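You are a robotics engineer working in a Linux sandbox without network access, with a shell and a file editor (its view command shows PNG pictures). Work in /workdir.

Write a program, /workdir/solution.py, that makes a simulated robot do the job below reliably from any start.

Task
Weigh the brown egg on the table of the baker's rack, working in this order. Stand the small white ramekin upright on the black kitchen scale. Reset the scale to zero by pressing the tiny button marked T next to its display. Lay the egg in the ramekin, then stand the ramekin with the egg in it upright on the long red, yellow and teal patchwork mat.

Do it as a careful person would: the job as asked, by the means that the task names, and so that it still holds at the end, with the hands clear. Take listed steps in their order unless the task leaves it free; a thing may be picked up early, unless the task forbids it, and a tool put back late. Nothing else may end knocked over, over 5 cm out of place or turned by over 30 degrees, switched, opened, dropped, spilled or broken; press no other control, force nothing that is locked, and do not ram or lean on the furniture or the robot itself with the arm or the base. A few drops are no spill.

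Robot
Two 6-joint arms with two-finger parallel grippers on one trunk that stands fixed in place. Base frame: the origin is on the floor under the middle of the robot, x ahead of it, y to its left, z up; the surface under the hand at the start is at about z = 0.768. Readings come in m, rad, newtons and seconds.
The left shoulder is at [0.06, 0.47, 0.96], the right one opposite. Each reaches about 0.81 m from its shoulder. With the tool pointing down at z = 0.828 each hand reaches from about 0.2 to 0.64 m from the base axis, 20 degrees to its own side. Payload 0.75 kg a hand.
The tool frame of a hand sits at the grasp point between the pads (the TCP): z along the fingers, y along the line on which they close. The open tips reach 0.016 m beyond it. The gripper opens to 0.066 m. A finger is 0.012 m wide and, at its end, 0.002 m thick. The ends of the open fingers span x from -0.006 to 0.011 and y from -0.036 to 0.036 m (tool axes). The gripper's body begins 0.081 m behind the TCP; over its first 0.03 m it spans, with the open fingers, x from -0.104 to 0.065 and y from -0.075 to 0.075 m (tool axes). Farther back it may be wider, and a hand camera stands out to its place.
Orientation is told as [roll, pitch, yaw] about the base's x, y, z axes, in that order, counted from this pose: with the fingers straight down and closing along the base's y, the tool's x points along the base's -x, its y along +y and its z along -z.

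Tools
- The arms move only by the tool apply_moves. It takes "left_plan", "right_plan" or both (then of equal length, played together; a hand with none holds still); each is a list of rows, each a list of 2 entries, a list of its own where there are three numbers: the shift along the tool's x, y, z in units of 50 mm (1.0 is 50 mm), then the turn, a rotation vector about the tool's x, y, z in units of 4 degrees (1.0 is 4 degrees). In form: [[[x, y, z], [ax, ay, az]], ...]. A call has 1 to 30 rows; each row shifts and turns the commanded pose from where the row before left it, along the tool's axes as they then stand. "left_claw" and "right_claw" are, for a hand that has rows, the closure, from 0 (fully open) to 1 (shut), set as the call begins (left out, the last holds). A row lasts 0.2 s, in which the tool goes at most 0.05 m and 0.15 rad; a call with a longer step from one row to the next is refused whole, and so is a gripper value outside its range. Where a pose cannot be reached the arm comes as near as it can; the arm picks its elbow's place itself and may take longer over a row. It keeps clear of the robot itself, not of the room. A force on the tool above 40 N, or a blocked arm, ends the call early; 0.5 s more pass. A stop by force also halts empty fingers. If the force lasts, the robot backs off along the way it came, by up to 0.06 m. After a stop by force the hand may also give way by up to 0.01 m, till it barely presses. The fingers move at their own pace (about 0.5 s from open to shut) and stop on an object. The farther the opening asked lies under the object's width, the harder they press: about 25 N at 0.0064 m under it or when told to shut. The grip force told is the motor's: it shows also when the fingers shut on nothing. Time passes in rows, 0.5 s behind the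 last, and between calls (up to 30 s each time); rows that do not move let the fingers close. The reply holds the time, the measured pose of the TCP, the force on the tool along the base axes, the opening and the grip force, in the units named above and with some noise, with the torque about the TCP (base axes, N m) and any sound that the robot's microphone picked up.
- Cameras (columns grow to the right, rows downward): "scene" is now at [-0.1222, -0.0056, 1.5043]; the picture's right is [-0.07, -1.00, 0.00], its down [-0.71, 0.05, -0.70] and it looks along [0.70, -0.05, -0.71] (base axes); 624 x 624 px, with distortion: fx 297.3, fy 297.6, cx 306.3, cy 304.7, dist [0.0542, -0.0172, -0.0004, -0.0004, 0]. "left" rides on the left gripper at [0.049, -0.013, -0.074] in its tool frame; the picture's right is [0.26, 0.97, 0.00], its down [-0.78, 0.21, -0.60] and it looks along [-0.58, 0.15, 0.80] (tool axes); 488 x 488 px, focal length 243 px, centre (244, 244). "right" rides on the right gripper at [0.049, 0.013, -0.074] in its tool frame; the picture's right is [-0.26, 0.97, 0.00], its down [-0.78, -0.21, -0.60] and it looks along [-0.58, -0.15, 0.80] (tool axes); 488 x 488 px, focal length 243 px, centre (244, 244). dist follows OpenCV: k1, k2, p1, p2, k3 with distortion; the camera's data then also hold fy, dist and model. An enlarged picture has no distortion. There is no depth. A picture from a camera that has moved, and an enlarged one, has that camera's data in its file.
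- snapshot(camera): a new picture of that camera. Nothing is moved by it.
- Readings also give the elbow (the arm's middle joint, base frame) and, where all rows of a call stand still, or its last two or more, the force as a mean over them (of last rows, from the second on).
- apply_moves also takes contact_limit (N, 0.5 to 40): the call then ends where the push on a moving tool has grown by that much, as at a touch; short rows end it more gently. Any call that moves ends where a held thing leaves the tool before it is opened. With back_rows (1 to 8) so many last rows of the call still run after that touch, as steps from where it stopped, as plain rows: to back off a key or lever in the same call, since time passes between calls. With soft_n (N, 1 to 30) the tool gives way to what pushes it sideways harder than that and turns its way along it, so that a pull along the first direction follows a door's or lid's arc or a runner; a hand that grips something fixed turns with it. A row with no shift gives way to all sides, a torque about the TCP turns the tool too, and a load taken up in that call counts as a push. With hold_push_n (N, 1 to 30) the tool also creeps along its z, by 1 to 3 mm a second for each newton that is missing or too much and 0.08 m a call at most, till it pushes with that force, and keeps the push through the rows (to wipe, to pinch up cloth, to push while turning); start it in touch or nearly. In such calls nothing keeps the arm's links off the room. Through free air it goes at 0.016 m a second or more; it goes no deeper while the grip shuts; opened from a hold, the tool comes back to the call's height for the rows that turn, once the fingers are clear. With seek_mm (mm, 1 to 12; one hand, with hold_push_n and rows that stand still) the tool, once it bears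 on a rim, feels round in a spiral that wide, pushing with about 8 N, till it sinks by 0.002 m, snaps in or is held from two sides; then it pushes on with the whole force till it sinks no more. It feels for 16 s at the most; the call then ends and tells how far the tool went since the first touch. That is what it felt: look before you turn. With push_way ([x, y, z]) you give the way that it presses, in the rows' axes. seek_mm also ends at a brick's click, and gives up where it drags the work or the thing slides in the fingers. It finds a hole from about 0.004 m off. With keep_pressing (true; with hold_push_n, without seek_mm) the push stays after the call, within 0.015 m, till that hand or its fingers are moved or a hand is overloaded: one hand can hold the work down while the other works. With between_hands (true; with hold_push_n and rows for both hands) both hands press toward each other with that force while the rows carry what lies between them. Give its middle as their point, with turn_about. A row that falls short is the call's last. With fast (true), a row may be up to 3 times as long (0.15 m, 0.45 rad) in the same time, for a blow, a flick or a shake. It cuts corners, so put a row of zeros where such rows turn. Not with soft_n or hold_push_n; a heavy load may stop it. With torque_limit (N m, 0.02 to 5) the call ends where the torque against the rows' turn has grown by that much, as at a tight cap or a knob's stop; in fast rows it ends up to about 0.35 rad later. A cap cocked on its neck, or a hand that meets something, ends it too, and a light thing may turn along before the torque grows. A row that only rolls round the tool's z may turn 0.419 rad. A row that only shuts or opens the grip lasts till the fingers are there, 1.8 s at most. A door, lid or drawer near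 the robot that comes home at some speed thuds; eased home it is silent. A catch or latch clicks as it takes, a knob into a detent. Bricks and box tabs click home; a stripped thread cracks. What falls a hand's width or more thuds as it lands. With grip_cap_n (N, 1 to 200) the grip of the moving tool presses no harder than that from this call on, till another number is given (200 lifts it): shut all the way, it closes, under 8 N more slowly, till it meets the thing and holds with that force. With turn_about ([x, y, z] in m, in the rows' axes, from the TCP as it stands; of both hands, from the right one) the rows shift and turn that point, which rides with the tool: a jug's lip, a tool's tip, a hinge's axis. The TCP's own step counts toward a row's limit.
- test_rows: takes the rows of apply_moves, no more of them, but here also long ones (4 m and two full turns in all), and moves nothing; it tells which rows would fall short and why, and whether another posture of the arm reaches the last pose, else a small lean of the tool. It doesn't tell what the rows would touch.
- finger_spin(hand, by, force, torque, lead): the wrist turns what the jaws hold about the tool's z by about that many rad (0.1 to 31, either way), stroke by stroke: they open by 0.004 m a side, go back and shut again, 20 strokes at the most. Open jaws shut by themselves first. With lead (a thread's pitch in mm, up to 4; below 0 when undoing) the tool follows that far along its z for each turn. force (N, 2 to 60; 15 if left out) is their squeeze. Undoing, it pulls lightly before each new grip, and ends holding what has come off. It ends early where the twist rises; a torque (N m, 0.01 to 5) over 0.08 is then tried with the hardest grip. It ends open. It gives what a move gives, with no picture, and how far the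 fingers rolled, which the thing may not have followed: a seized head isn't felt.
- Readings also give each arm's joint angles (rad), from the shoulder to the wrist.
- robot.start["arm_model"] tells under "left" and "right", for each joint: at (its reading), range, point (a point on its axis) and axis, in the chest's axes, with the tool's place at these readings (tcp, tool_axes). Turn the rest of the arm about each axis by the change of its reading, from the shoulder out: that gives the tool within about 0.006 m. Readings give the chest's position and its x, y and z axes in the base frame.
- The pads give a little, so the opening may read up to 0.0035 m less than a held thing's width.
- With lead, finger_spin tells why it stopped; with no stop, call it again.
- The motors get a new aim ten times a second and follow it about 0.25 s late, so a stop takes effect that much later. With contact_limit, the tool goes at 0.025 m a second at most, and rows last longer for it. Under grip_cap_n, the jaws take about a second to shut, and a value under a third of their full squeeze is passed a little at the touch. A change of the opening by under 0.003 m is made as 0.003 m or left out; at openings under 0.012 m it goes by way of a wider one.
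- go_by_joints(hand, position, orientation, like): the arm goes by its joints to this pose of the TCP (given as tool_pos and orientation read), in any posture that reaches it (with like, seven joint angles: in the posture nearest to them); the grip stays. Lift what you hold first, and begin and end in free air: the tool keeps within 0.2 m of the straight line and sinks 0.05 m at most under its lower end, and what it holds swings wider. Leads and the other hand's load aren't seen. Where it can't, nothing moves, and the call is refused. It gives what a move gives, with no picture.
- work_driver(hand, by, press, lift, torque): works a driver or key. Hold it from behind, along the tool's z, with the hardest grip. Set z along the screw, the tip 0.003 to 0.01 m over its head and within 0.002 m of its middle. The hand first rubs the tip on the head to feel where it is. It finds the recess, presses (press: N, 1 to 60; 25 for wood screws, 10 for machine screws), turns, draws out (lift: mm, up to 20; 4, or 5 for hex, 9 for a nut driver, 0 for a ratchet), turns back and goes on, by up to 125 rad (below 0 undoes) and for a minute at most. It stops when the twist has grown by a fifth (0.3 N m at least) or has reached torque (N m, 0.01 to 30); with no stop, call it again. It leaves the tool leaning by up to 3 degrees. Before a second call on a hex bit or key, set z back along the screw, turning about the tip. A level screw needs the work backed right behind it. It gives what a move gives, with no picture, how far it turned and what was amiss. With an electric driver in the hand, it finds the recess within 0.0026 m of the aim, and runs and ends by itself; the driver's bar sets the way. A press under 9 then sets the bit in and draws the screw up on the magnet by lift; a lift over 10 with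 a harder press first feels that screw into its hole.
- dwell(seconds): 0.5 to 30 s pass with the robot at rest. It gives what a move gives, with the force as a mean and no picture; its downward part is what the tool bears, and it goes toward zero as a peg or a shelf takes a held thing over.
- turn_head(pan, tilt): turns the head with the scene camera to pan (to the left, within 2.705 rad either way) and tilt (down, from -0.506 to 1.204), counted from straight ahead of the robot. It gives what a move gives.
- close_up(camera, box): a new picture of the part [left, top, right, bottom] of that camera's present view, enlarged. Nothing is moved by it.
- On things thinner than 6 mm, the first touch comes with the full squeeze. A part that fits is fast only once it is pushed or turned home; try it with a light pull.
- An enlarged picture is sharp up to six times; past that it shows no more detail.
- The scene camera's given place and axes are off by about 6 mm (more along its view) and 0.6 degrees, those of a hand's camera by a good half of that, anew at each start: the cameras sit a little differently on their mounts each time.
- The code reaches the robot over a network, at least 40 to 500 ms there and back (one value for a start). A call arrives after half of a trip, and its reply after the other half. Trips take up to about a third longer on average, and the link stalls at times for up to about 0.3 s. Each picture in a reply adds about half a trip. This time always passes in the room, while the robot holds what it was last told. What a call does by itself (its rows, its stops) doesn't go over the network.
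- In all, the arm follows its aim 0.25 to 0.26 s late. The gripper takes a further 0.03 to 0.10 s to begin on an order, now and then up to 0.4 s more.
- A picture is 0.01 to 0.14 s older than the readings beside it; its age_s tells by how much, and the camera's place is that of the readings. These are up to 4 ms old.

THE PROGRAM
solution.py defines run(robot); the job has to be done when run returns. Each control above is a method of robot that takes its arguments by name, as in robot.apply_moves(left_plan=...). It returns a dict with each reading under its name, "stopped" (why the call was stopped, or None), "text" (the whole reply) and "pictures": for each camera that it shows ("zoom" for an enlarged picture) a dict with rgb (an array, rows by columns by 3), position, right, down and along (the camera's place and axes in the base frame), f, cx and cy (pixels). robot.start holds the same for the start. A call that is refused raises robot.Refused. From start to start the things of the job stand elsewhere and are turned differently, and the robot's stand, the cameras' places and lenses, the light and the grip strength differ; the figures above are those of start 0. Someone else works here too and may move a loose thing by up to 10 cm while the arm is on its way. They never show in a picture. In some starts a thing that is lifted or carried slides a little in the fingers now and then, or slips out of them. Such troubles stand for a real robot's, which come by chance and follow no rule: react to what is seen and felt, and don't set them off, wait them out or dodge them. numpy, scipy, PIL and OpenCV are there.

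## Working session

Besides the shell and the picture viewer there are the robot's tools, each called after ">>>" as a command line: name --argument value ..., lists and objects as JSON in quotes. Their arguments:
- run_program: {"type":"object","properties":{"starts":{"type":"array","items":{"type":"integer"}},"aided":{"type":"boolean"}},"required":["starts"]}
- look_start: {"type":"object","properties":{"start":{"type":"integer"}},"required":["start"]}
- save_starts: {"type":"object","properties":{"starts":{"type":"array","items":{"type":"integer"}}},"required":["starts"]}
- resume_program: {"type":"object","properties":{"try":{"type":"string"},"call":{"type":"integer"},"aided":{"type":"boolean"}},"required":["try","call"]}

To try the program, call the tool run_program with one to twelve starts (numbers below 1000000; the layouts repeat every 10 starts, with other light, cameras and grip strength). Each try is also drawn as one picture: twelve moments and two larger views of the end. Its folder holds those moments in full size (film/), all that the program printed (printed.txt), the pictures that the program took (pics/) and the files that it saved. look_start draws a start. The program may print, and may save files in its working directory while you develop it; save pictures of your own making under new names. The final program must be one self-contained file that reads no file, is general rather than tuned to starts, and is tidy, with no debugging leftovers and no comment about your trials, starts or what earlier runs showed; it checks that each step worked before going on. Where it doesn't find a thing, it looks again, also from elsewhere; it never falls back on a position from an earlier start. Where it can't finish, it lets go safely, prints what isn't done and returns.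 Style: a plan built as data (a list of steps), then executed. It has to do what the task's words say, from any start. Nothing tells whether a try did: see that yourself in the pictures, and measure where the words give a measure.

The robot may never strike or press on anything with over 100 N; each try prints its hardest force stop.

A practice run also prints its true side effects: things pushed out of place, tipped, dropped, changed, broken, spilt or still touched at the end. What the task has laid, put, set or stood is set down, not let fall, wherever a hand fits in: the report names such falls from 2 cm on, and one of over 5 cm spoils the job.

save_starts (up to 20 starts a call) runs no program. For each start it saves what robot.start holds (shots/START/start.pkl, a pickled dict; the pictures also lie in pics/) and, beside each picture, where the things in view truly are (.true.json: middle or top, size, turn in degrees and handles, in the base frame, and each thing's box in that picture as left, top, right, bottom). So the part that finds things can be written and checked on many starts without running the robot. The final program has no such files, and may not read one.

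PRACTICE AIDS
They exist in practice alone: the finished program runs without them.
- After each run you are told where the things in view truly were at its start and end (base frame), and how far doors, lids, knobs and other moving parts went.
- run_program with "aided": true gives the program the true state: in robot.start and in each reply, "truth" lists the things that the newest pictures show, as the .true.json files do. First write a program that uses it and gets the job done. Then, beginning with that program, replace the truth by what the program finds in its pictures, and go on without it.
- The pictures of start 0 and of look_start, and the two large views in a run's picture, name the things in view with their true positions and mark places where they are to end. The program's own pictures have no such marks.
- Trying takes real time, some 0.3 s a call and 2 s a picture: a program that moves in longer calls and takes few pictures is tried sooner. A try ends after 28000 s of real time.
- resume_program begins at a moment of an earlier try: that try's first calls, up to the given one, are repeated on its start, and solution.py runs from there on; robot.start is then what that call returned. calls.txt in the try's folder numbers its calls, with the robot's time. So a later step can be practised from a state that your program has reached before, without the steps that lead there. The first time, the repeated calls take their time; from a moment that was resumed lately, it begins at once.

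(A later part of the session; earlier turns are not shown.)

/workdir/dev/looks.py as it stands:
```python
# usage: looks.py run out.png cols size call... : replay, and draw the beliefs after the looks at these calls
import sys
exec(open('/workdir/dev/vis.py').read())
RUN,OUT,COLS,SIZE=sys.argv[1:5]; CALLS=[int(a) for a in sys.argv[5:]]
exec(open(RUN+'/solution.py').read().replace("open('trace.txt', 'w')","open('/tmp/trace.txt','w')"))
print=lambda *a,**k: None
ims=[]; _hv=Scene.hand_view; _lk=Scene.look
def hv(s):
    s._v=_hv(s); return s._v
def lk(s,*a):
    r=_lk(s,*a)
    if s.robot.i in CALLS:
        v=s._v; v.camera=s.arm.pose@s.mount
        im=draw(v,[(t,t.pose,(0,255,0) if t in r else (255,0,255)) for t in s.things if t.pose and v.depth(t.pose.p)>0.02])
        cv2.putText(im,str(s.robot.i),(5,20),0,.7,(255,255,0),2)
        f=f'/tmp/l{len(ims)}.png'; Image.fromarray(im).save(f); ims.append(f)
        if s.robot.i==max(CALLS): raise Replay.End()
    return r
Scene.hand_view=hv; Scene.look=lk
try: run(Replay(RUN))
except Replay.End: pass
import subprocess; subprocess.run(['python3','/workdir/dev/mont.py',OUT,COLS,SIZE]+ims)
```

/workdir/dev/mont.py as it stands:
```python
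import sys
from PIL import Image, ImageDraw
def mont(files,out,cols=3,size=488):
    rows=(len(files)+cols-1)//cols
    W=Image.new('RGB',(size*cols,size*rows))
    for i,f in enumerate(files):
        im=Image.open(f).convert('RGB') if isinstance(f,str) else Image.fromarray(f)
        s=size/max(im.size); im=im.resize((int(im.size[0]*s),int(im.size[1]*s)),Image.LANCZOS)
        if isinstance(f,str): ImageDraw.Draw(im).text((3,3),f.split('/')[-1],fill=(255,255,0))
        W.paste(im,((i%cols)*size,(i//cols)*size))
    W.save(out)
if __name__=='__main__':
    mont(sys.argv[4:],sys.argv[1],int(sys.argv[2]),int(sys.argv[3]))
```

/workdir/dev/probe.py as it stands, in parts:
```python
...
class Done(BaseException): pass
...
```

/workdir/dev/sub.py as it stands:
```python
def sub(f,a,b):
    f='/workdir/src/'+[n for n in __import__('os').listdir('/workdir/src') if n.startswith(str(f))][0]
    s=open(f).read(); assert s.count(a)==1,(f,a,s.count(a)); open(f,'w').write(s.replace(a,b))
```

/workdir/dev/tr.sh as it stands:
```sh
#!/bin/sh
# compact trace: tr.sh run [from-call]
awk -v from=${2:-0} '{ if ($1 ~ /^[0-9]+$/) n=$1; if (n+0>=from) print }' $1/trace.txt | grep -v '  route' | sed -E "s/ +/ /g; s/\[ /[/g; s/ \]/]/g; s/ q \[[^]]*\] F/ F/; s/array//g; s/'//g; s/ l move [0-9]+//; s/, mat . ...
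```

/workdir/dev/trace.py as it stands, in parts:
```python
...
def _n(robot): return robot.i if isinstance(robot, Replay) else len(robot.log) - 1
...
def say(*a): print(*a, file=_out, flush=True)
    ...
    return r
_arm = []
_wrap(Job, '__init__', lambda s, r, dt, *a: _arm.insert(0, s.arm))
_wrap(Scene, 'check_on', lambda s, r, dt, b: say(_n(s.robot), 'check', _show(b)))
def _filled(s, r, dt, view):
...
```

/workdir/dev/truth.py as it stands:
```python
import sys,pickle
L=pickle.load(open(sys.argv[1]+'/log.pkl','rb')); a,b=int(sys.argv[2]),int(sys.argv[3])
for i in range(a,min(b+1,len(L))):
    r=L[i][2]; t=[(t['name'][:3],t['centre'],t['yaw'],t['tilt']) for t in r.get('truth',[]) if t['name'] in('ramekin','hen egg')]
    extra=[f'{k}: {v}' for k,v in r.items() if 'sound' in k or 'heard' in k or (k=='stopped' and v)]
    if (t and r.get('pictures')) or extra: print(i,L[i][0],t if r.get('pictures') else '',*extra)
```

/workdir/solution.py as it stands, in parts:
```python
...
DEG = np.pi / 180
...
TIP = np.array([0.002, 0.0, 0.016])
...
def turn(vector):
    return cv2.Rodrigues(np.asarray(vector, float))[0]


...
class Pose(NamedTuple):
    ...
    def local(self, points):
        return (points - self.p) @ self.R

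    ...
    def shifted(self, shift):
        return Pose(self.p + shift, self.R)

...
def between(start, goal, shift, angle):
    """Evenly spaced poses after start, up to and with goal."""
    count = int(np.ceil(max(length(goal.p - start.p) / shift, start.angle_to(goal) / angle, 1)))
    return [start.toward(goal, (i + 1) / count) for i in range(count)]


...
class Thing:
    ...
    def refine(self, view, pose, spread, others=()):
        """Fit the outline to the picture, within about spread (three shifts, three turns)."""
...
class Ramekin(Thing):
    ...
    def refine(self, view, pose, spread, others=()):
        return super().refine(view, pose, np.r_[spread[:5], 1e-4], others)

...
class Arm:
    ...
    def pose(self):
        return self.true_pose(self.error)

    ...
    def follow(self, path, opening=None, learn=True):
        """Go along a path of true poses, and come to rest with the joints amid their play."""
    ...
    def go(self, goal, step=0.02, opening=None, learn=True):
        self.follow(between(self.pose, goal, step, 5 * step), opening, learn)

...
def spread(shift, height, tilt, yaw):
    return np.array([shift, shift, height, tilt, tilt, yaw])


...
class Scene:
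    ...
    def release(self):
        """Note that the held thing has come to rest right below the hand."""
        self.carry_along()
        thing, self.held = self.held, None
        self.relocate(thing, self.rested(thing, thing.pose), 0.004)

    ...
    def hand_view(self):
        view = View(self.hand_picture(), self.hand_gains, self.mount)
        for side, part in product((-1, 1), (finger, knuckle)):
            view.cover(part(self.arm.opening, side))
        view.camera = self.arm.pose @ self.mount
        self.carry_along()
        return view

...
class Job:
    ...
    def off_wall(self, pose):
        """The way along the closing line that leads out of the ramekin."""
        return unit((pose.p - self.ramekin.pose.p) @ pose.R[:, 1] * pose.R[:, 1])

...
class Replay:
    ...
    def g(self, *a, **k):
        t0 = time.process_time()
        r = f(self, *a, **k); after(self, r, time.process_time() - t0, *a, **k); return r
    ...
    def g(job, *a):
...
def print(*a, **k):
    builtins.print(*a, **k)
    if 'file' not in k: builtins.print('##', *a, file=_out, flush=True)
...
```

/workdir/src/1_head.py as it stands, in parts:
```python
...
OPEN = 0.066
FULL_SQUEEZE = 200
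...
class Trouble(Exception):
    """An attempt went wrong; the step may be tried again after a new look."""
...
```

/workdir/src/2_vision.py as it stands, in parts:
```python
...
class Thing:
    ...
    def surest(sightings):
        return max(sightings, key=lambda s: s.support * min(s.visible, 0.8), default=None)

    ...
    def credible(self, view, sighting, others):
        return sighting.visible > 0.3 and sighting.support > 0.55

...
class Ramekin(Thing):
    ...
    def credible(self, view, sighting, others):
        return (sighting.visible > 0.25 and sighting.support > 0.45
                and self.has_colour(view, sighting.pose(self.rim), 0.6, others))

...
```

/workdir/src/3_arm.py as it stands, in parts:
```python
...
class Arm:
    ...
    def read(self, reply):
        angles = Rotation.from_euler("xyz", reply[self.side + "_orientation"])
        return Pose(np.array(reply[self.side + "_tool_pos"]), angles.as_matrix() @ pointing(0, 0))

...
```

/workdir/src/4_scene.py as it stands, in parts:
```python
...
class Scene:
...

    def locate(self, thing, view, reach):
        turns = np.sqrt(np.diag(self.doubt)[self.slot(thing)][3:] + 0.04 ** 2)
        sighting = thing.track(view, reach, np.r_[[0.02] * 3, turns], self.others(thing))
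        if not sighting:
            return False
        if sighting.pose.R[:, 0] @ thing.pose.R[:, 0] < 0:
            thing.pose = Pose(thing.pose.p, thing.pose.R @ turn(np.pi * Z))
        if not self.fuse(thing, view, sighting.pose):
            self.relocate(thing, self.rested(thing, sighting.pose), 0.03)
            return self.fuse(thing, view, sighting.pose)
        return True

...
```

```bash
cd /workdir; dev/tr.sh runs/028_start82 0 200 | awk '/with the egg on the mat/{f=1} f' | head -40; python3 dev/truth.py runs/028_start82 150 185 | cut -c1-200
```

```text
## Next: stand the ramekin with the egg on the mat
 choose 1.7s c14.2 az 16 tilt 35 q [-0.85, 0.91, 1.21, 0.77, 0.89, -1.53]
144 [478.5 132.4 892.2] miss [-0.8 2.1 -0.5] F [-0.6, 0.4, -1.2] w 0.066
145 look 0.1s [ramekin [498.4 170.9 788.] y93 t0] e [0.1 -0.1 0. -2.3 -0.3 -0.8] [8.6 12.7 -2.7] 
 choose 1.8s c14.2 az 16 tilt 35 q [-0.86, 0.9, 1.22, 0.78, 0.88, -1.56]
146 [503.5 139.1 858.3] miss [0.9 -1.3 0.6] F [-1.5, 2.3, -2.7] w 0.0211
147 look 0.0s [ramekin [498.3 171.3 788.] y93 t0] e [0.1 -0.1 0.1 -2.3 -0.2 -0.8] [8.8 12.3 -2.2] 
148 [503.4 139.5 843.3] miss [-0.8 0.4 -0.6] F [-5.2, 6.5, -2.1] w 0.0211
149 [503.4 139.5 826.3] miss [1.7 -2.2 4.5] F [-0.3, 0.6, -0.3] w 0.0211
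150 grip 200 0.0098 32.9
151 [505.3 137.3 844.9] miss [-0.4 -0.3 -2.3] F [3.0, -2.9, -2.6] w 0.0098
152 look 0.0s [ramekin [499.8 167.4 799.4] y93 t0] e [0.1 -0.1 0.1 -2.3 -0.2 -0.8] [8.8 12.3 -2.2] (([22.7, 30.1, 37.4]), np.float64(29.4))
## CORRUPT [mat] [55.7 -44.7 0.]
## Trouble: there is no way to stand the ramekin on the mat
153 grip 200 0.0098 33.1
154 [503.3 141.4 845.6] miss [-0.1 -1.2 -0.2] F [10.0, -13.1, -2.6] w 0.0098
155 [503.2 140.2 829.7] miss [-0.1 0.4 1.1] F [-4.6, 5.4, -1.9] w 0.0098
156 [503.6 138.7 830.8] miss [-0.2 1.5 0.4] F [3.1, -4.2, -2.7] w 0.0168
157 [503.6 138.7 860.8] miss [-0.1 0.7 -1.2] F [-2.1, 2.8, -4.5] w 0.0168
158 [250. 330. 990.] miss [1.6 0.2 0.8] F [-5.3, 2.4, -1.8] w 0.0168
163 survey 4.3s [scale [391.6 166.8 788.] y-0 t0, ramekin none, egg none
169 survey 4.3s [scale [388.2 166.6 788.] y-0 t0, ramekin none, egg none
175 survey 4.1s [scale [394.3 166.4 788.] y-0 t0, ramekin none, egg none
181 survey 4.5s [scale [391.6 166.8 788.] y-0 t0, ramekin none, egg none
182 [370. 280. 950.] miss [-0.3 -1.1 -5.9] F [7.5, -7.1, 0.9] w 0.066
184 [370. 120. 950.] miss [1.2 2. -3.6] F [3.9, -4.5, -0.5] w 0.066
186 [370. 80. 950.] miss [-1.3 0.7 -2.7] F [-0.7, 0.9, -2.8] w 0.066
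188 [250. 330. 990.] miss [1.6 -0.6 1.2] F [1.7, 0.2, 0.9] w 0.066
## Trouble: the ramekin isnt found
193 survey 4.5s [scale [391.6 166.8 788.] y-0 t0, ramekin none, egg none
199 survey 4.7s [scale [388.3 166.6 788.] y-0 t0, ramekin none, egg none
205 survey 4.2s [scale [394.2 166.4 788.] y-0 t0, ramekin none, egg none
211 survey 5.0s [scale [391.6 166.8 788.] y-0 t0, ramekin none, egg none
212 [370. 280. 950.] miss [-1.7 -1.7 -6.3] F [1.8, -2.4, -3.8] w 0.066
214 [370. 120. 950.] miss [-0.3 2.7 -2.5] F [-4.2, 5.5, -6.3] w 0.066
216 [370. 80. 950.] miss [0.5 2. -2.6] F [4.7, -4.1, -1.9] w 0.066
218 [250. 330. 990.] miss [1.6 -0.4 3.8] F [-3.1, 3.3, -0.9] w 0.066
## Trouble: the ramekin isnt found
223 survey 3.8s [scale [391.6 166.8 788.] y-1 t0, ramekin none, egg none
229 survey 4.1s [scale [388.3 166.7 788.] y-0 t0, ramekin none, egg none
152 snapshot [('ram', [0.494, 0.161, 0.817], -68.0, 0), ('hen', [0.495, 0.161, 0.831], -36.0, 49)]
160 close_up [('ram', [0.241, 0.351, 0.962], -104.0, 36), ('hen', [0.251, 0.351, 0.973], -112.0, 76)]
161 close_up [('ram', [0.241, 0.351, 0.962], -104.0, 37), ('hen', [0.251, 0.351, 0.972], -112.0, 76)]
162 close_up [('ram', [0.241, 0.35, 0.961], -104.0, 37), ('hen', [0.25, 0.351, 0.971], -111.0, 75)]
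163 close_up [('ram', [0.241, 0.35, 0.96], -103.0, 37), ('hen', [0.25, 0.351, 0.971], -110.0, 74)]
164 turn_head  heard: crash, crash
165 snapshot [('ram', [-6.345, 118.412, -59.988], -122.0, 48), ('hen', [-6.337, 343.398, -59.984], -96.0, 41)]
166 close_up [('ram', [-6.345, 118.412, -59.988], -122.0, 48), ('hen', [-6.337, 343.398, -59.984], -96.0, 41)]
167 close_up [('ram', [-6.345, 118.412, -59.988], -122.0, 48), ('hen', [-6.337, 343.398, -59.984], -96.0, 41)]
168 close_up [('ram', [-6.345, 118.412, -59.988], -122.0, 48), ('hen', [-6.337, 343.398, -59.984], -96.0, 41)]
169 close_up [('ram', [-6.345, 118.412, -59.988], -122.0, 48), ('hen', [-6.337, 343.398, -59.984], -96.0, 41)]
171 snapshot [('ram', [-6.345, 118.412, -59.988], -122.0, 48), ('hen', [-6.337, 343.398, -59.984], -96.0, 41)]
172 close_up [('ram', [-6.345, 118.412, -59.988], -122.0, 48), ('hen', [-6.337, 343.398, -59.984], -96.0, 41)]
173 close_up [('ram', [-6.345, 118.412, -59.988], -122.0, 48), ('hen', [-6.337, 343.398, -59.984], -96.0, 41)]
174 close_up [('ram', [-6.345, 118.412, -59.988], -122.0, 48), ('hen', [-6.337, 343.398, -59.984], -96.0, 41)]
175 close_up [('ram', [-6.345, 118.412, -59.988], -122.0, 48), ('hen', [-6.337, 343.398, -59.984], -96.0, 41)]
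177 snapshot [('ram', [-6.345, 118.412, -59.988], -122.0, 48), ('hen', [-6.337, 343.398, -59.984], -96.0, 41)]
178 close_up [('ram', [-6.345, 118.412, -59.988], -122.0, 48), ('hen', [-6.337, 343.398, -59.984], -96.0, 41)]
179 close_up [('ram', [-6.345, 118.412, -59.988], -122.0, 48), ('hen', [-6.337, 343.398, -59.984], -96.0, 41)]
180 close_up [('ram', [-6.345, 118.412, -59.988], -122.0, 48), ('hen', [-6.337, 343.398, -59.984], -96.0, 41)]
181 close_up [('ram', [-6.345, 118.412, -59.988], -122.0, 48), ('hen', [-6.337, 343.398, -59.984], -96.0, 41)]
183 snapshot [('ram', [-6.345, 118.412, -59.988], -122.0, 48)]
185 snapshot [('ram', [-6.345, 118.412, -59.988], -122.0, 48)]
```

```bash
cd /workdir; cat dev/hybrid.py dev/probe.py; cat dev/exp_walls.py; sed -n '150,160p' runs/028_start82/calls.txt | cut -c1-150; python3 dev/looks.py runs/028_start82 /tmp/m.png 2 600 147 152
```

```text
class Hybrid(Logged):
    """Answers the first calls from a log, the rest from the live robot."""
    def __init__(s, robot, run, upto):
        Logged.__init__(s, robot)
        s.old = pickle.load(open('/workdir/' + run + '/log.pkl', 'rb')); s.upto = upto
        s.start = s.old[0][2]; s.log = [s.old[0]]
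    def __getattr__(s, name):
        live = Logged.__getattr__(s, name)
        def call(**k):
            i = len(s.log)
            if i > s.upto: return live(**k)
            assert s.old[i][0] == name, (i, name, s.old[i][0])
            s.log.append(s.old[i]); return s.old[i][2]
        return call
from PIL import Image
_k = [0]
def probe(job, tag=''):
    s, arm, robot = job.scene, job.arm, job.scene.robot
    v = s.hand_view()
    si = s.ramekin.track(v, 0.02, np.r_[[.02] * 3, .04, .04, .04], [s.egg])
    out = []
    if si:
        side = min((-1, 1), key=lambda side: length(si.pose.local(arm.pose(TIP + side * 0.01 * Y))[:2]))
        for x in (0.007, -0.003):
            q = si.pose.local(arm.pose(np.array([x, side * arm.opening / 2, .016])))
            out.append('r %.1f z %.1f' % (length(q[:2]) * 1000, q[2] * 1000))
        out.append('lean %.1f' % (si.pose.lean / DEG))
    z = robot.close_up(camera='left', box=[150, 130, 330, 310])
    t = [(t['centre'], t['yaw'], t['tilt']) for t in z.get('truth', []) if t['name'] in ('ramekin', 'hen egg')]
    vz = View(z['pictures']['zoom'], s.hand_gains, s.mount)
    im = np.clip(vz.rgb * 1.3, 0, 255).astype(np.uint8).copy()
    for u in vz.pixels(finger_edges(arm.opening)[0][::3]): cv2.circle(im, (int(u[0]), int(u[1])), 1, (255, 0, 0), -1)
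    Image.fromarray(im).save(f'p{_k[0]:02d}.png')
    builtins.print(_k[0], tag, *out, 'w', arm.opening, 'F', arm.reply['left_force'], t); _k[0] += 1
class Done(BaseException): pass
def hybrid(run_, upto):
    def run(robot):
        robot = Hybrid(robot, run_, upto)
        try: _run(robot)
        except Done: pass
        finally: robot.save()
    return run
_take = Job.take_ramekin
def take_ramekin(self, places):
    arm, scene, ramekin = self.arm, self.scene, self.ramekin
    if not scene.nested: return _take(self, places)
    depth, opening, tolerance = (0.009, 0.021, 0.0015)
    builtins.print('believed egg axis', (self.egg.pose.R[:, 0]).round(2), 'up end', heading(self.egg.pose.R[:, 0] * np.sign(self.egg.pose.R[2, 0])) / DEG)
    for swing, side in [(s, d) for d in (-1, 1) for s in (0, 30, 60, -30, -60)]:
        try:
            grasp = self.close_in(ramekin, lambda: self.rim_grasp(self.outward(ramekin.pose.p) + swing * DEG, 28 * DEG, side, depth), opening, 0.032)
            arm.settle(grasp.shifted((depth + 0.006) * Z), tolerance, 0.004)
            arm.go(grasp, 0.003, learn=False)
            probe(self, f'wall {heading(self.off_wall(grasp)) / DEG:.0f} gap {1000 * self.egg.distance(grasp(finger(0.012, -side))).min():.1f}')
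            arm.go(grasp.shifted(0.04 * Z), 0.006, learn=False)
        except Trouble as t:
            builtins.print(t)
            arm.go(arm.pose.shifted(0.04 * Z), 0.006, learn=False)
    raise Done()
PLAN[3].actions[0] = (take_ramekin, Job.mat_places)
150 313.6 s apply_moves
151 315.7 s apply_moves
152 316.0 s snapshot
153 317.1 s apply_moves
154 319.3 s apply_moves
155 321.6 s apply_moves
156 323.4 s apply_moves
157 326.0 s apply_moves
158 334.9 s apply_moves
159 335.9 s go_by_joints
160 336.1 s close_up
```

View /tmp/m.png

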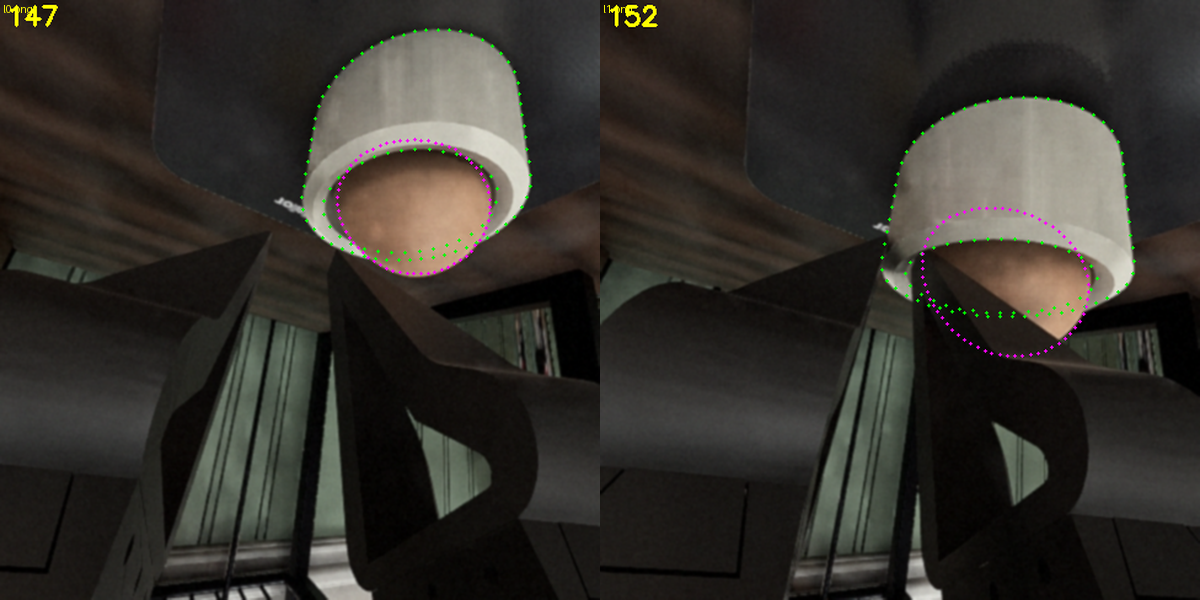

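```bash
cd /workdir; cat > dev/exp_free.py <<'EOF'
_let = Job.let_go
def tell(job, tag):
    s = job.scene; v = s.hand_view(); r = s.robot.log[-1][2]
    t = [(t['centre'], t['yaw'], t['tilt']) for t in r.get('truth', []) if t['name'] in ('ramekin', 'hen egg')]
    si = s.ramekin.refine(v, job.arm.pose @ job.g, spread(0.006, 0.006, 0.15, 0.15), [])
    builtins.print(tag, 'hand z', round(job.arm.pose.p[2], 4), 'rel', (job.arm.pose.local(si.pose.p) - job.g.p) * 1000, round(si.support, 2), t, 'F', job.arm.reply['left_force'], job.arm.reply['time'])
def let_go(self, slack=0.007):
    arm, scene = self.arm, self.scene
    if not scene.nested or scene.held is not self.ramekin: return _let(self, slack)
    self.g = scene.grip
    tell(self, 'down')
    goal = arm.pose.shifted(0.002 * self.off_wall(arm.pose))
    scene.release()
    arm.go(goal, opening=arm.opening + slack, learn=False); tell(self, 'open')
    up = goal.shifted(0.01 * Z)
    arm.go(up, 0.003); tell(self, 'up')
    for k in range(3):
        if MODE == 'wait': scene.robot.dwell(seconds=5)
        else:
            tipped = up @ Pose(TIP)
            path = []
            for a in (1, -1, 1, -1, 0): path += between(path[-1] if path else up, tipped @ Pose(np.zeros(3), turn(a * 10 * DEG * MODE)) @ Pose(-TIP), 0.01, 0.1)
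            arm.follow(path, learn=False)
        tell(self, 'after')
    raise Done()
Job.let_go = let_go
EOF
(cat runs/028_start82/solution.py dev/hybrid.py dev/probe.py dev/exp_free.py; echo "MODE = 'wait'"; echo "run = hybrid('runs/028_start82', 155)") > solution.py
```

```text
(no output)
```

>>> resume_program --try "028_start82" --call 155 --aided true

```text
start 82: the program ran to its end; ended at 375 s after 11 calls; force stops 0; side effects: ramekin is still touched; hen egg is still touched; picture: runs/029_start82/film.png
truly, at the start (base frame, m): ramekin middle [0.357, 0.011, 0.787], turned -163.0 degrees; kitchen scale pan top [0.488, 0.16, 0.788], turned -90.0 degrees; kitchen scale tare button middle [0.384, 0.105, 0.789], slid to -0.0 (shut 0.0, open 0.002); hen egg middle [0.494, 0.013, 0.791], turned -23.0 degrees; quilted table mat middle [0.431, -0.283, 0.773], its own corners [[0.502, -0.524, 0.773], [0.501, -0.048, 0.773], [0.363, -0.042, 0.773], [0.364, -0.519, 0.773]], 100% lying open; kitchen scale middle [0.47, 0.16, 0.779], turned -90.0 degrees; bread box door middle [0.564, -0.265, 0.882], turned to -0.0 degrees (shut 0.0, open 92.0); blue canning jar middle [0.615, -0.3, 1.181], turned 90.0 degrees; bread box middle [0.689, -0.265, 0.884], turned -90.0 degrees
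truly, at the end (base frame, m): ramekin middle [0.494, 0.163, 0.813], turned -68.0 degrees; kitchen scale pan top [0.488, 0.16, 0.788], turned -90.0 degrees; kitchen scale tare button middle [0.384, 0.105, 0.789], slid to -0.0 (shut 0.0, open 0.002); hen egg middle [0.494, 0.166, 0.826], turned -41.0 degrees; quilted table mat middle [0.431, -0.283, 0.773], its own corners [[0.502, -0.524, 0.773], [0.501, -0.048, 0.773], [0.363, -0.042, 0.773], [0.364, -0.519, 0.773]], 100% lying open; kitchen scale middle [0.47, 0.16, 0.779], turned -90.0 degrees; bread box door middle [0.564, -0.265, 0.882], turned to -0.0 degrees (shut 0.0, open 92.0); blue canning jar middle [0.615, -0.3, 1.181], turned 90.0 degrees; mug middle [0.752, 0.185, 1.172], turned -165.0 degrees; mug middle [0.751, 0.02, 1.172], turned 180.0 degrees
truly, parts that move: kitchen scale tare button slides from 0 (shut) to 2 (open) mm: -0 at the start, -0 to 2 on the way, -0 at the end; bread box door turns from 0 (shut) to 92 (open) degrees: -0 at the start, -0 to -0 on the way, -0 at the end
Next: stand the ramekin on the scale
CORRUPT ['ramekin'] [70.9 -6.3  0. ]
Trouble: the ramekin isn't where it was
Next: stand the ramekin on the scale
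CORRUPT ['scale'] [31.9 24.1  0. ]
Next: reset the scale to zero
CORRUPT ['scale', 'ramekin'] [19.8 33.6  0. ]
Trouble: the scale isn't where it was
Next: stand the ramekin on the scale
Next: reset the scale to zero
Next: lay the egg in the ramekin
CORRUPT ['egg'] [58.  -9.5  0. ]
Trouble: the egg isn't where it was
Next: lay the egg in the ramekin
CORRUPT ['scale', 'ramekin'] [64.3 51.9  0. ]
Trouble: the ramekin isn't where it was
Next: lay the egg in the ramekin
Next: stand the ramekin with the egg on the mat
CORRUPT ['mat'] [ 55.7 -44.7   0. ]
Trouble: there is no way to stand the ramekin on the mat
down hand z 0.8326 rel [-0.2  0.2 -0.2] 0.84 [([0.493, 0.164, 0.807], -68.0, 0), ([0.494, 0.164, 0.82], -36.0, 49)] F [-4.6, 5.4, -1.9] 321.6
open hand z 0.8329 rel [-0.1  2.   1. ] 0.79 [([0.492, 0.166, 0.806], -69.0, 1), ([0.493, 0.167, 0.82], -38.0, 48)] F [-1.4, -0.5, -2.8] 353.8
up hand z 0.8423 rel [ 1.7 -3.7  3.9] 0.69 [([0.493, 0.164, 0.812], -68.0, 11), ([0.493, 0.166, 0.825], -41.0, 45)] F [-1.3, 0.8, -2.5] 356.5
after hand z 0.8433 rel [ 1.7 -4.1  4.1] 0.69 [([0.494, 0.163, 0.812], -68.0, 11), ([0.494, 0.166, 0.826], -41.0, 44)] F [-1.3, 0.8, -2.5] 356.5
after hand z 0.8437 rel [ 1.7 -4.3  4.4] 0.69 [([0.494, 0.163, 0.812], -68.0, 12), ([0.494, 0.166, 0.826], -41.0, 44)] F [-1.3, 0.8, -2.5] 356.5
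after hand z 0.8437 rel [ 1.6 -4.6  4.4] 0.68 [([0.494, 0.163, 0.813], -68.0, 12), ([0.494, 0.166, 0.826], -41.0, 44)] F [-1.3, 0.8, -2.5] 356.5
```

```bash
cd /workdir; cat > dev/exp_free.py <<'EOF'
_let = Job.let_go
_p = builtins.print
def print(*a, **k): pass
def tell(job, tag):
    s = job.scene; v = s.hand_view(); r = s.robot.log[-1][2]
    t = [(t['centre'], t['yaw'], t['tilt']) for t in r.get('truth', []) if t['name'] in ('ramekin', 'hen egg')]
    si = s.ramekin.refine(v, job.arm.pose @ job.g, spread(0.006, 0.006, 0.15, 0.15), [])
    _p(tag, 'z', round(job.arm.pose.p[2], 4), 'rel', (job.arm.pose.local(si.pose.p) - job.g.p) * 1000, round(si.support, 2), t)
def let_go(self, slack=0.007):
    arm, scene = self.arm, self.scene
    if not scene.nested or scene.held is not self.ramekin: return _let(self, slack)
    self.g = scene.grip
    out = self.off_wall(arm.pose)
    goal = arm.pose.shifted(0.002 * out)
    scene.release()
    arm.go(goal, opening=arm.opening + slack, learn=False); tell(self, 'open')
    up = goal.shifted(0.01 * Z)
    arm.go(up, 0.003); tell(self, 'up')
    STRATEGY(self, arm, goal, up, out)
    raise Done()
Job.let_go = let_go
def wiggle(arm, at, axis, deg, n=2):
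    tipped = at @ Pose(TIP); path = []
    for a in (1, -1) * n + (0,): path += between(path[-1] if path else at, tipped @ Pose(np.zeros(3), turn(a * deg * DEG * axis)) @ Pose(-TIP), 0.01, 0.1)
    arm.follow(path, learn=False)
def s_wide(job, arm, goal, up, out):
    arm.go(goal, 0.003); tell(job, 'down')
    g = goal.shifted(0.008 * out)
    arm.go(g, opening=arm.opening + 0.016); tell(job, 'wide')
    for h in (0.01, 0.02):
        arm.go(g.shifted(h * Z), 0.003); tell(job, 'up')
    wiggle(arm, g.shifted(0.02 * Z), Y, 10); tell(job, 'wiggled')
def s_wig(axis):
    def s(job, arm, goal, up, out):
        for k in range(3):
            wiggle(arm, up, axis, 10); tell(job, 'wiggled')
    return s
EOF
mk() { (cat runs/028_start82/solution.py dev/hybrid.py dev/probe.py dev/exp_free.py; echo "STRATEGY = $1"; echo "run = hybrid('runs/028_start82', 155)") > solution.py; }; mk 's_wig(Y)'
```

```text
(no output)
```

>>> resume_program --try "028_start82" --call 155 --aided true

```text
start 82: the program ran to its end; ended at 372 s after 10 calls; force stops 0; side effects: none; picture: runs/030_start82/film.png
truly, at the start (base frame, m): ramekin middle [0.357, 0.011, 0.787], turned -163.0 degrees; kitchen scale pan top [0.488, 0.16, 0.788], turned -90.0 degrees; kitchen scale tare button middle [0.384, 0.105, 0.789], slid to -0.0 (shut 0.0, open 0.002); hen egg middle [0.494, 0.013, 0.791], turned -23.0 degrees; quilted table mat middle [0.431, -0.283, 0.773], its own corners [[0.502, -0.524, 0.773], [0.501, -0.048, 0.773], [0.363, -0.042, 0.773], [0.364, -0.519, 0.773]], 100% lying open; kitchen scale middle [0.47, 0.16, 0.779], turned -90.0 degrees; bread box door middle [0.564, -0.265, 0.882], turned to -0.0 degrees (shut 0.0, open 92.0); blue canning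 jar middle [0.615, -0.3, 1.181], turned 90.0 degrees; bread box middle [0.689, -0.265, 0.884], turned -90.0 degrees
truly, at the end (base frame, m): ramekin middle [0.493, 0.165, 0.805], turned -68.0 degrees; kitchen scale pan top [0.488, 0.16, 0.788], turned -90.0 degrees; kitchen scale tare button middle [0.384, 0.105, 0.789], slid to -0.0 (shut 0.0, open 0.002); hen egg middle [0.494, 0.165, 0.819], turned -36.0 degrees; quilted table mat middle [0.431, -0.283, 0.773], its own corners [[0.502, -0.524, 0.773], [0.501, -0.048, 0.773], [0.363, -0.042, 0.773], [0.364, -0.519, 0.773]], 100% lying open; kitchen scale middle [0.47, 0.16, 0.779], turned -90.0 degrees; bread box door middle [0.564, -0.265, 0.882], turned to -0.0 degrees (shut 0.0, open 92.0); blue canning jar middle [0.615, -0.3, 1.181], turned 90.0 degrees; mug middle [0.752, 0.185, 1.172], turned -165.0 degrees; mug middle [0.751, 0.02, 1.172], turned 180.0 degrees
truly, parts that move: kitchen scale tare button slides from 0 (shut) to 2 (open) mm: -0 at the start, -0 to -0 on the way, -0 at the end; bread box door turns from 0 (shut) to 92 (open) degrees: -0 at the start, -0 to -0 on the way, -0 at the end
open z 0.8322 rel [-0.2  2.7  0.6] 0.82 [([0.493, 0.166, 0.806], -69.0, 0), ([0.494, 0.166, 0.819], -37.0, 49)]
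up z 0.8418 rel [ 1.8 -3.3  3.4] 0.69 [([0.493, 0.163, 0.812], -68.0, 10), ([0.493, 0.166, 0.825], -41.0, 45)]
wiggled z 0.8441 rel [4.2 1.8 7.6] 0.27 [([0.493, 0.164, 0.805], -68.0, 0), ([0.494, 0.164, 0.819], -36.0, 49)]
wiggled z 0.8423 rel [5.3 0.2 9.1] 0.76 [([0.493, 0.164, 0.805], -68.0, 0), ([0.494, 0.164, 0.819], -36.0, 49)]
wiggled z 0.8443 rel [ 1.1 -1.2  0.4] 0.22 [([0.493, 0.165, 0.805], -68.0, 0), ([0.494, 0.165, 0.819], -36.0, 49)]
```

```bash
cd /workdir; sed -i 's/^STRATEGY = .*/STRATEGY = s_wide/' solution.py
```

```text
(no output)
```

>>> resume_program --try "028_start82" --call 155 --aided true

```text
start 82: the program ran to its end; ended at 370 s after 14 calls; force stops 0; side effects: none; picture: runs/031_start82/film.png
truly, at the start (base frame, m): ramekin middle [0.357, 0.011, 0.787], turned -163.0 degrees; kitchen scale pan top [0.488, 0.16, 0.788], turned -90.0 degrees; kitchen scale tare button middle [0.384, 0.105, 0.789], slid to -0.0 (shut 0.0, open 0.002); hen egg middle [0.494, 0.013, 0.791], turned -23.0 degrees; quilted table mat middle [0.431, -0.283, 0.773], its own corners [[0.502, -0.524, 0.773], [0.501, -0.048, 0.773], [0.363, -0.042, 0.773], [0.364, -0.519, 0.773]], 100% lying open; kitchen scale middle [0.47, 0.16, 0.779], turned -90.0 degrees; bread box door middle [0.564, -0.265, 0.882], turned to -0.0 degrees (shut 0.0, open 92.0); blue canning jar middle [0.615, -0.3, 1.181], turned 90.0 degrees; bread box middle [0.689, -0.265, 0.884], turned -90.0 degrees
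truly, at the end (base frame, m): ramekin middle [0.492, 0.167, 0.805], turned -67.0 degrees; kitchen scale pan top [0.488, 0.16, 0.788], turned -90.0 degrees; kitchen scale tare button middle [0.384, 0.105, 0.789], slid to -0.0 (shut 0.0, open 0.002); hen egg middle [0.493, 0.167, 0.819], turned -35.0 degrees; quilted table mat middle [0.431, -0.283, 0.773], its own corners [[0.502, -0.524, 0.773], [0.501, -0.048, 0.773], [0.363, -0.042, 0.773], [0.364, -0.519, 0.773]], 100% lying open; kitchen scale middle [0.47, 0.16, 0.779], turned -90.0 degrees; bread box door middle [0.564, -0.265, 0.882], turned to -0.0 degrees (shut 0.0, open 92.0); blue canning jar middle [0.615, -0.3, 1.181], turned 90.0 degrees; mug middle [0.752, 0.185, 1.172], turned -165.0 degrees; mug middle [0.751, 0.02, 1.172], turned 180.0 degrees; bread box middle [0.689, -0.265, 0.884], turned -90.0 degrees
truly, parts that move: kitchen scale tare button slides from 0 (shut) to 2 (open) mm: -0 at the start, -0 to -0 on the way, -0 at the end; bread box door turns from 0 (shut) to 92 (open) degrees: -0 at the start, -0 to -0 on the way, -0 at the end
open z 0.832 rel [-0.4  2.8  0.5] 0.81 [([0.492, 0.166, 0.806], -69.0, 0), ([0.493, 0.166, 0.819], -37.0, 49)]
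up z 0.8409 rel [ 1.7 -2.9  3.3] 0.69 [([0.493, 0.164, 0.811], -68.0, 9), ([0.493, 0.166, 0.824], -40.0, 45)]
down z 0.8322 rel [-0.1  2.9  0.9] 0.85 [([0.493, 0.166, 0.805], -69.0, 0), ([0.494, 0.166, 0.819], -37.0, 49)]
wide z 0.8327 rel [-1.9  5.7 -2.7] 0.28 [([0.492, 0.167, 0.805], -67.0, 0), ([0.493, 0.167, 0.819], -35.0, 49)]
up z 0.8422 rel [-1.4  2.9  3.8] 0.2 [([0.492, 0.167, 0.805], -67.0, 0), ([0.493, 0.167, 0.819], -35.0, 49)]
up z 0.8514 rel [-0.  0.  0.] 0 [([0.492, 0.167, 0.805], -67.0, 0), ([0.493, 0.167, 0.819], -35.0, 49)]
wiggled z 0.8529 rel [-0. -0.  0.] 0 [([0.492, 0.167, 0.805], -67.0, 0), ([0.493, 0.167, 0.819], -35.0, 49)]
```

```bash
cd /workdir; cat > t.py <<'EOF'
exec(open('dev/sub.py').read())
sub(5,'''        arm, scene = self.arm, self.scene
        beside_egg = scene.held is self.ramekin and scene.nested
        goal = arm.pose.shifted(0.002 * self.off_wall(arm.pose) if beside_egg else 0)
        scene.release()
        arm.go(goal, opening=np.clip(arm.opening + slack, 0.015, OPEN), learn=False)
        arm.squeeze = FULL_SQUEEZE
        arm.go(goal.shifted(0.03 * Z), 0.006)
''','''        arm, scene = self.arm, self.scene
        beside_egg = scene.held is self.ramekin and scene.nested
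        low = arm.pose.shifted(0.002 * self.off_wall(arm.pose) if beside_egg else 0)
        stand = arm.pose @ scene.grip
        scene.release()
        arm.go(low, opening=np.clip(arm.opening + slack, 0.015, OPEN), learn=False)
        arm.squeeze = FULL_SQUEEZE
        if beside_egg:
            self.waggle_free(low, stand)
        arm.go(low.shifted(0.03 * Z), 0.006)

    def waggle_free(self, low, stand):
        """Rise a little. If the ramekin comes along, a finger is wedged beside the egg, and is waggled out."""
        arm, scene = self.arm, self.scene
        for _ in range(4):
            arm.go(low.shifted(0.018 * Z), 0.006)
            if not scene.hangs(self.ramekin, stand):
                return
            tips = low.shifted(0.009 * Z) @ Pose(TIP)
            for angle in np.array([0, 10, -10, 10, -10, 0]) * DEG:
                arm.go(tips @ Pose(np.zeros(3), turn(angle * Y)) @ Pose(-TIP), 0.01, learn=False)
        scene.held = self.ramekin
        raise Trouble("the ramekin sticks to the fingers")
''')
sub(4,'''    def locate(self, thing, view, reach):''','''    def hangs(self, thing, stand):
        """Whether a thing that was let go at the pose stand has risen with the hand."""
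        view, loose = self.hand_view(), spread(0.008, 0.008, 0.15, 0.15)
        sightings = [thing.refine(view, pose, loose) for pose in (stand, self.arm.pose @ self.grip)]
        sighting = thing.surest([s for s in sightings if thing.credible(view, s, ())])
        return sighting and sighting.pose.p[2] > stand.p[2] + 0.006

    def locate(self, thing, view, reach):''')
s=open('dev/trace.py').read()
s=s.replace("_arm = []\n","_arm = []\n_wrap(Scene, 'hangs', lambda s, r, dt, *a: say(_n(s.robot), 'hangs?', r))\n")
open('dev/trace.py','w').write(s)
EOF
python3 t.py; dev/tr.sh runs/028_start86 0 190 | awk '/with the egg on the mat/{f=1} f' | head -42; python3 dev/truth.py runs/028_start86 135 171 | cut -c1-150 | head -20;  dev/tr.sh runs/028_start89 0 190 | awk '/CORRUPT \[egg/{f=1} f' | head -24
```

```text
## Next: stand the ramekin with the egg on the mat
 choose 1.8s c14.4 az -3 tilt 35 q [-0.77, 0.78, 1.47, 0.79, 0.6, -1.31]
132 [452.1 165. 892.2] miss [-2.3 -1.2 -2.2] F [-2.1, 1.9, -3.2] w 0.0656
133 look 0.1s [ramekin [483.9 195.4 788.] y30 t0] e [1. 0.4 0.6 1.4 -2.5 -1.] [-14.9 6.5 1.3] 
 choose 1.3s c14.2 az -3 tilt 35 q [-0.78, 0.76, 1.49, 0.79, 0.59, -1.34]
134 [478.5 163.6 858.2] miss [0.5 1. -0.4] F [-2.4, 3.6, -3.0] w 0.0211
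135 look 0.0s [ramekin [483.7 195.9 788.] y30 t0] e [1. 0.3 0.6 1.4 -2.3 -0.9] [-14.4 5.8 1.1] 
136 [478.3 164.1 843.2] miss [-0.1 -0.8 0.2] F [5.5, -4.5, -2.5] w 0.0211
137 [478.3 164.1 826.2] miss [0.1 -1.4 2.4] F [3.7, -3.7, -1.7] w 0.0211
138 grip 200 0.0102 24.2
139 [478.9 162.9 842.9] miss [-0.1 -0.4 0.1] F [7.1, -7.3, -1.3] w 0.0102
140 look 0.0s [ramekin [483.9 192.1 801.1] y30 t1] e [1. 0.3 0.6 1.4 -2.3 -0.9] [-14.4 5.8 1.1] (([21.3, 30.1, 36.3]), np.float64(27.9))
## CORRUPT [mat] [-36.9 -17. 0.]
 choose 0.1s c1.9 az -75 tilt 35 q [-1.04, 1.16, 0.74, -0.3, 0.68, 0.47]
## Trouble: the left arm stopped: stopped in row 8 (left hand): the held thing left the tool; the commanded pose is now the measured one
142 grip 200 0.0 18.5
143 [439. 63.4 842.9] miss [-0.4 2. -5.2] F [-5.4, 5.9, -2.4] w 0.015
144 [439. 63.4 872.9] miss [-1. -0.1 -3.1] F [2.6, -3.8, -1.2] w 0.015
145 [250. 330. 990.] miss [-0.3 -0.1 -0.] F [-3.3, 0.7, 2.6] w 0.015
 filled True 0.142
149 survey 0.9s [scale [385. 173.2 788.] y0 t0, ramekin [472.7 138.2 788.] y4 t0, egg [472.7 138.2 820.] y136 t32
## Next: stand the ramekin with the egg on the mat
 choose 1.8s c14.3 az -59 tilt 35 q [-0.53, 0.78, 1.45, -0.74, 0.49, 1.11]
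150 [483.3 182.5 892.2] miss [0.1 1. -4.] F [0.6, -1.3, -5.0] w 0.0656
151 look 0.1s [ramekin [472.5 139.3 788.] y4 t0] e [0.9 0.3 0.5 0.9 -1.9 -1.3] [-13.6 4. 1.4] 
 choose 1.4s c14.2 az -59 tilt 35 q [-0.52, 0.78, 1.46, -0.74, 0.48, 1.13]
152 [498. 159. 858.2] miss [-0.8 0.5 -1.6] F [2.9, -1.6, -2.9] w 0.0211
153 look 0.1s [ramekin [472.3 139.3 788.] y4 t0] e [0.9 0.3 0.5 1. -1.7 -1.1] [-12.9 3.9 2.1] 
154 [497.7 159. 843.2] miss [1. -0. 2.] F [6.9, -3.5, 0.2] w 0.0211
155 [497.7 159. 843.2] miss [-0.1 1.5 -0.1] F [4.1, -1.8, -2.5] w 0.0211
156 [497.7 159. 826.2] miss [0.4 -0.8 2.7] F [-0.4, -0.3, -0.5] w 0.0211
157 grip 200 0.0102 24.3
158 [498.5 158. 843.4] miss [0.9 0.4 -1.] F [2.5, -0.2, -2.2] w 0.0102
159 look 0.0s [ramekin [476.6 139. 799.8] y4 t1] e [0.9 0.3 0.5 1. -1.7 -1.1] [-12.9 3.9 2.1] (([21.5, -30.2, 36.9]), np.float64(28.4))
 choose 0.1s c2.0 az -42 tilt 36 q [-0.99, 1.17, 0.73, 0.24, 0.66, -0.39]
160 [450.7 -71.3 831.6] miss [-2.1 0. 0.5] F [-5.2, 8.5, -2.8] w 0.0102
161 check mat [436.4 -266.6 775.] y91 t0
162 look 0.1s [ramekin [433. -96.8 790.7] y22 t0] e [0.9 0.3 0.5 1. -1.7 -1.1] [-12.9 3.9 2.1] (([21.1, -30.3, 36.7]), np.float64(28.2))
 choose 0.1s c2.1 az -42 tilt 35 q [-0.99, 1.18, 0.71, 0.23, 0.68, -0.38]
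163 [450.8 -71.5 825.4] miss [0.1 -0.5 -1.6] F [8.2, -11.0, -2.2] w 0.0102
164 [450.8 -71.5 813.4] miss [0.3 -1.4 3.9] F [1.6, -2.2, -0.3] w 0.0102
165 [452.4 -71.4 817.4] miss [-0.6 -1.2 1.8] F [3.9, -6.0, -1.5] w 0.0173
135 snapshot [('ram', [0.488, 0.182, 0.805], 134.0, 0), ('hen', [0.487, 0.183, 0.822], 145.0, 35)]
140 snapshot [('ram', [0.489, 0.179, 0.819], 133.0, 0), ('hen', [0.488, 0.181, 0.835], 148.0, 37)]
141 apply_moves  stopped: stopped in row 8 (left hand): the held thing left the tool; the commanded pose is now the measured one
147 close_up [('ram', [0.474, 0.125, 0.805], 120.0, 0), ('hen', [0.474, 0.127, 0.821], 138.0, 37)]
148 close_up [('ram', [0.474, 0.125, 0.805], 120.0, 0), ('hen', [0.474, 0.127, 0.821], 138.0, 37)]
149 close_up [('ram', [0.474, 0.125, 0.805], 120.0, 0), ('hen', [0.474, 0.127, 0.821], 138.0, 37)]
151 snapshot [('ram', [0.474, 0.125, 0.805], 120.0, 0), ('hen', [0.474, 0.127, 0.821], 138.0, 37)]
153 snapshot [('ram', [0.474, 0.125, 0.805], 120.0, 0), ('hen', [0.474, 0.127, 0.821], 138.0, 37)]
159 snapshot [('ram', [0.478, 0.125, 0.819], 122.0, 0), ('hen', [0.476, 0.125, 0.834], 135.0, 37)]
161 close_up [('ram', [0.43, -0.109, 0.808], 140.0, 0), ('hen', [0.428, -0.11, 0.824], 153.0, 37)]
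162 snapshot [('ram', [0.43, -0.109, 0.808], 140.0, 0), ('hen', [0.429, -0.11, 0.824], 153.0, 37)]
169 close_up [('ram', [0.431, -0.112, 0.793], 139.0, 0), ('hen', [0.429, -0.114, 0.808], 152.0, 37)]
170 close_up [('ram', [0.431, -0.112, 0.793], 139.0, 0), ('hen', [0.429, -0.114, 0.808], 152.0, 37)]
171 close_up [('ram', [0.431, -0.112, 0.793], 139.0, 0), ('hen', [0.429, -0.114, 0.808], 152.0, 37)]
## CORRUPT [egg] [19.1 -37.2 0.]
 choose 1.0s c45.2 az -18 tilt 60 q [-0.6, 1.41, 0.53, 0.97, 0.31, -1.2]
63 [668.9 78.4 849.] miss [0.7 -2.6 -1.6] F [0.6, 0.2, -2.0] w 0.0659
64 look 0.2s [egg [702. 69.3 791.8] y-92 t6] e [-1. 0.2 -0.1 2.4 0.6 3.] [17.7 -20.3 -2.6] 
 choose 1.0s c27.9 az -17 tilt 52 q [-0.6, 1.32, 0.63, 0.7, 0.38, -0.96]
65 [697.5 70.6 822.9] miss [1.9 -0.7 2.2] F [0.3, 0.8, -0.5] w 0.0659
66 look 0.1s [egg [702.1 69.2 791.8] y-92 t7] e [-1. 0.2 -0.2 2.5 0.7 3.] [17.5 -20.2 -2.4] 
67 [697.6 70.6 797.9] miss [-0.6 -0.1 1.9] F [-12.1, 10.3, 1.9] w 0.0659
68 look 0.1s [egg [702.1 69.1 791.7] y-92 t7] e [-1. 0.1 -0.2 2.1 0.8 2.6] [17.9 -20.1 -2.4] 
69 grip 10 0.0551 8.6
70 [698.4 70.7 816.2] miss [-0.4 0.4 -5.2] F [10.2, -8.6, -5.4] w 0.0551
71 [698.4 70.7 816.2] miss [0.3 1.1 -1.6] F [5.1, -4.5, -2.6] w 0.0551
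72 look 0.1s [egg [702.4 70.1 804.5] y-101 t12] e [-1. 0.1 -0.2 2.1 0.8 2.6] [17.9 -20.1 -2.4] (([6.3, 0.1, 9.8]), np.float64(-0.7))
 choose 0.5s c4.5 az -125 tilt 22 q [-0.57, 1.12, 0.81, -0.44, 1.13, 1.73]
73 [517.4 68.9 814.5] miss [0.6 1.2 2.] F [-14.4, 7.7, -3.1] w 0.0551
74 [517.4 68.9 800.5] miss [1.5 0.4 3.2] F [8.0, -6.4, 2.3] w 0.0551
75 [518.9 69.3 803.7] miss [-0.5 1.1 -0.8] F [-9.2, 3.9, -2.1] w 0.0659
76 [518.9 69.3 833.7] miss [-0.1 0.5 -0.4] F [-10.6, 6.3, -3.1] w 0.0659
 choose 1.1s c5.8 az -19 tilt 50 q [-0.82, 0.9, 1.51, 1.69, 0.38, -2.13]
77 [480.5 84.1 855.1] miss [1.5 -1.1 0.8] F [3.9, -4.8, -1.6] w 0.0659
78 look 0.3s [ramekin [547.8 194.7 788.] y35 t0, egg [520.6 83.4 791.] y159 t29] e [-0.7 0. 0. 0.5 1.4 1.3] [17.9 -19.3 -2.3] 
 choose 1.0s c6.7 az -14 tilt 45 q [-0.82, 0.88, 1.47, 1.35, 0.39, -1.81]
79 [516.3 84.5 823.3] miss [-0.4 -0.4 -1.5] F [0.6, -1.3, -1.3] w 0.0659
80 look 0.2s [egg [521.1 83.1 790.7] y159 t30] e [-0.8 -0. 0. 0.6 1.5 1.3] [17.6 -18.8 -1.8] 
```

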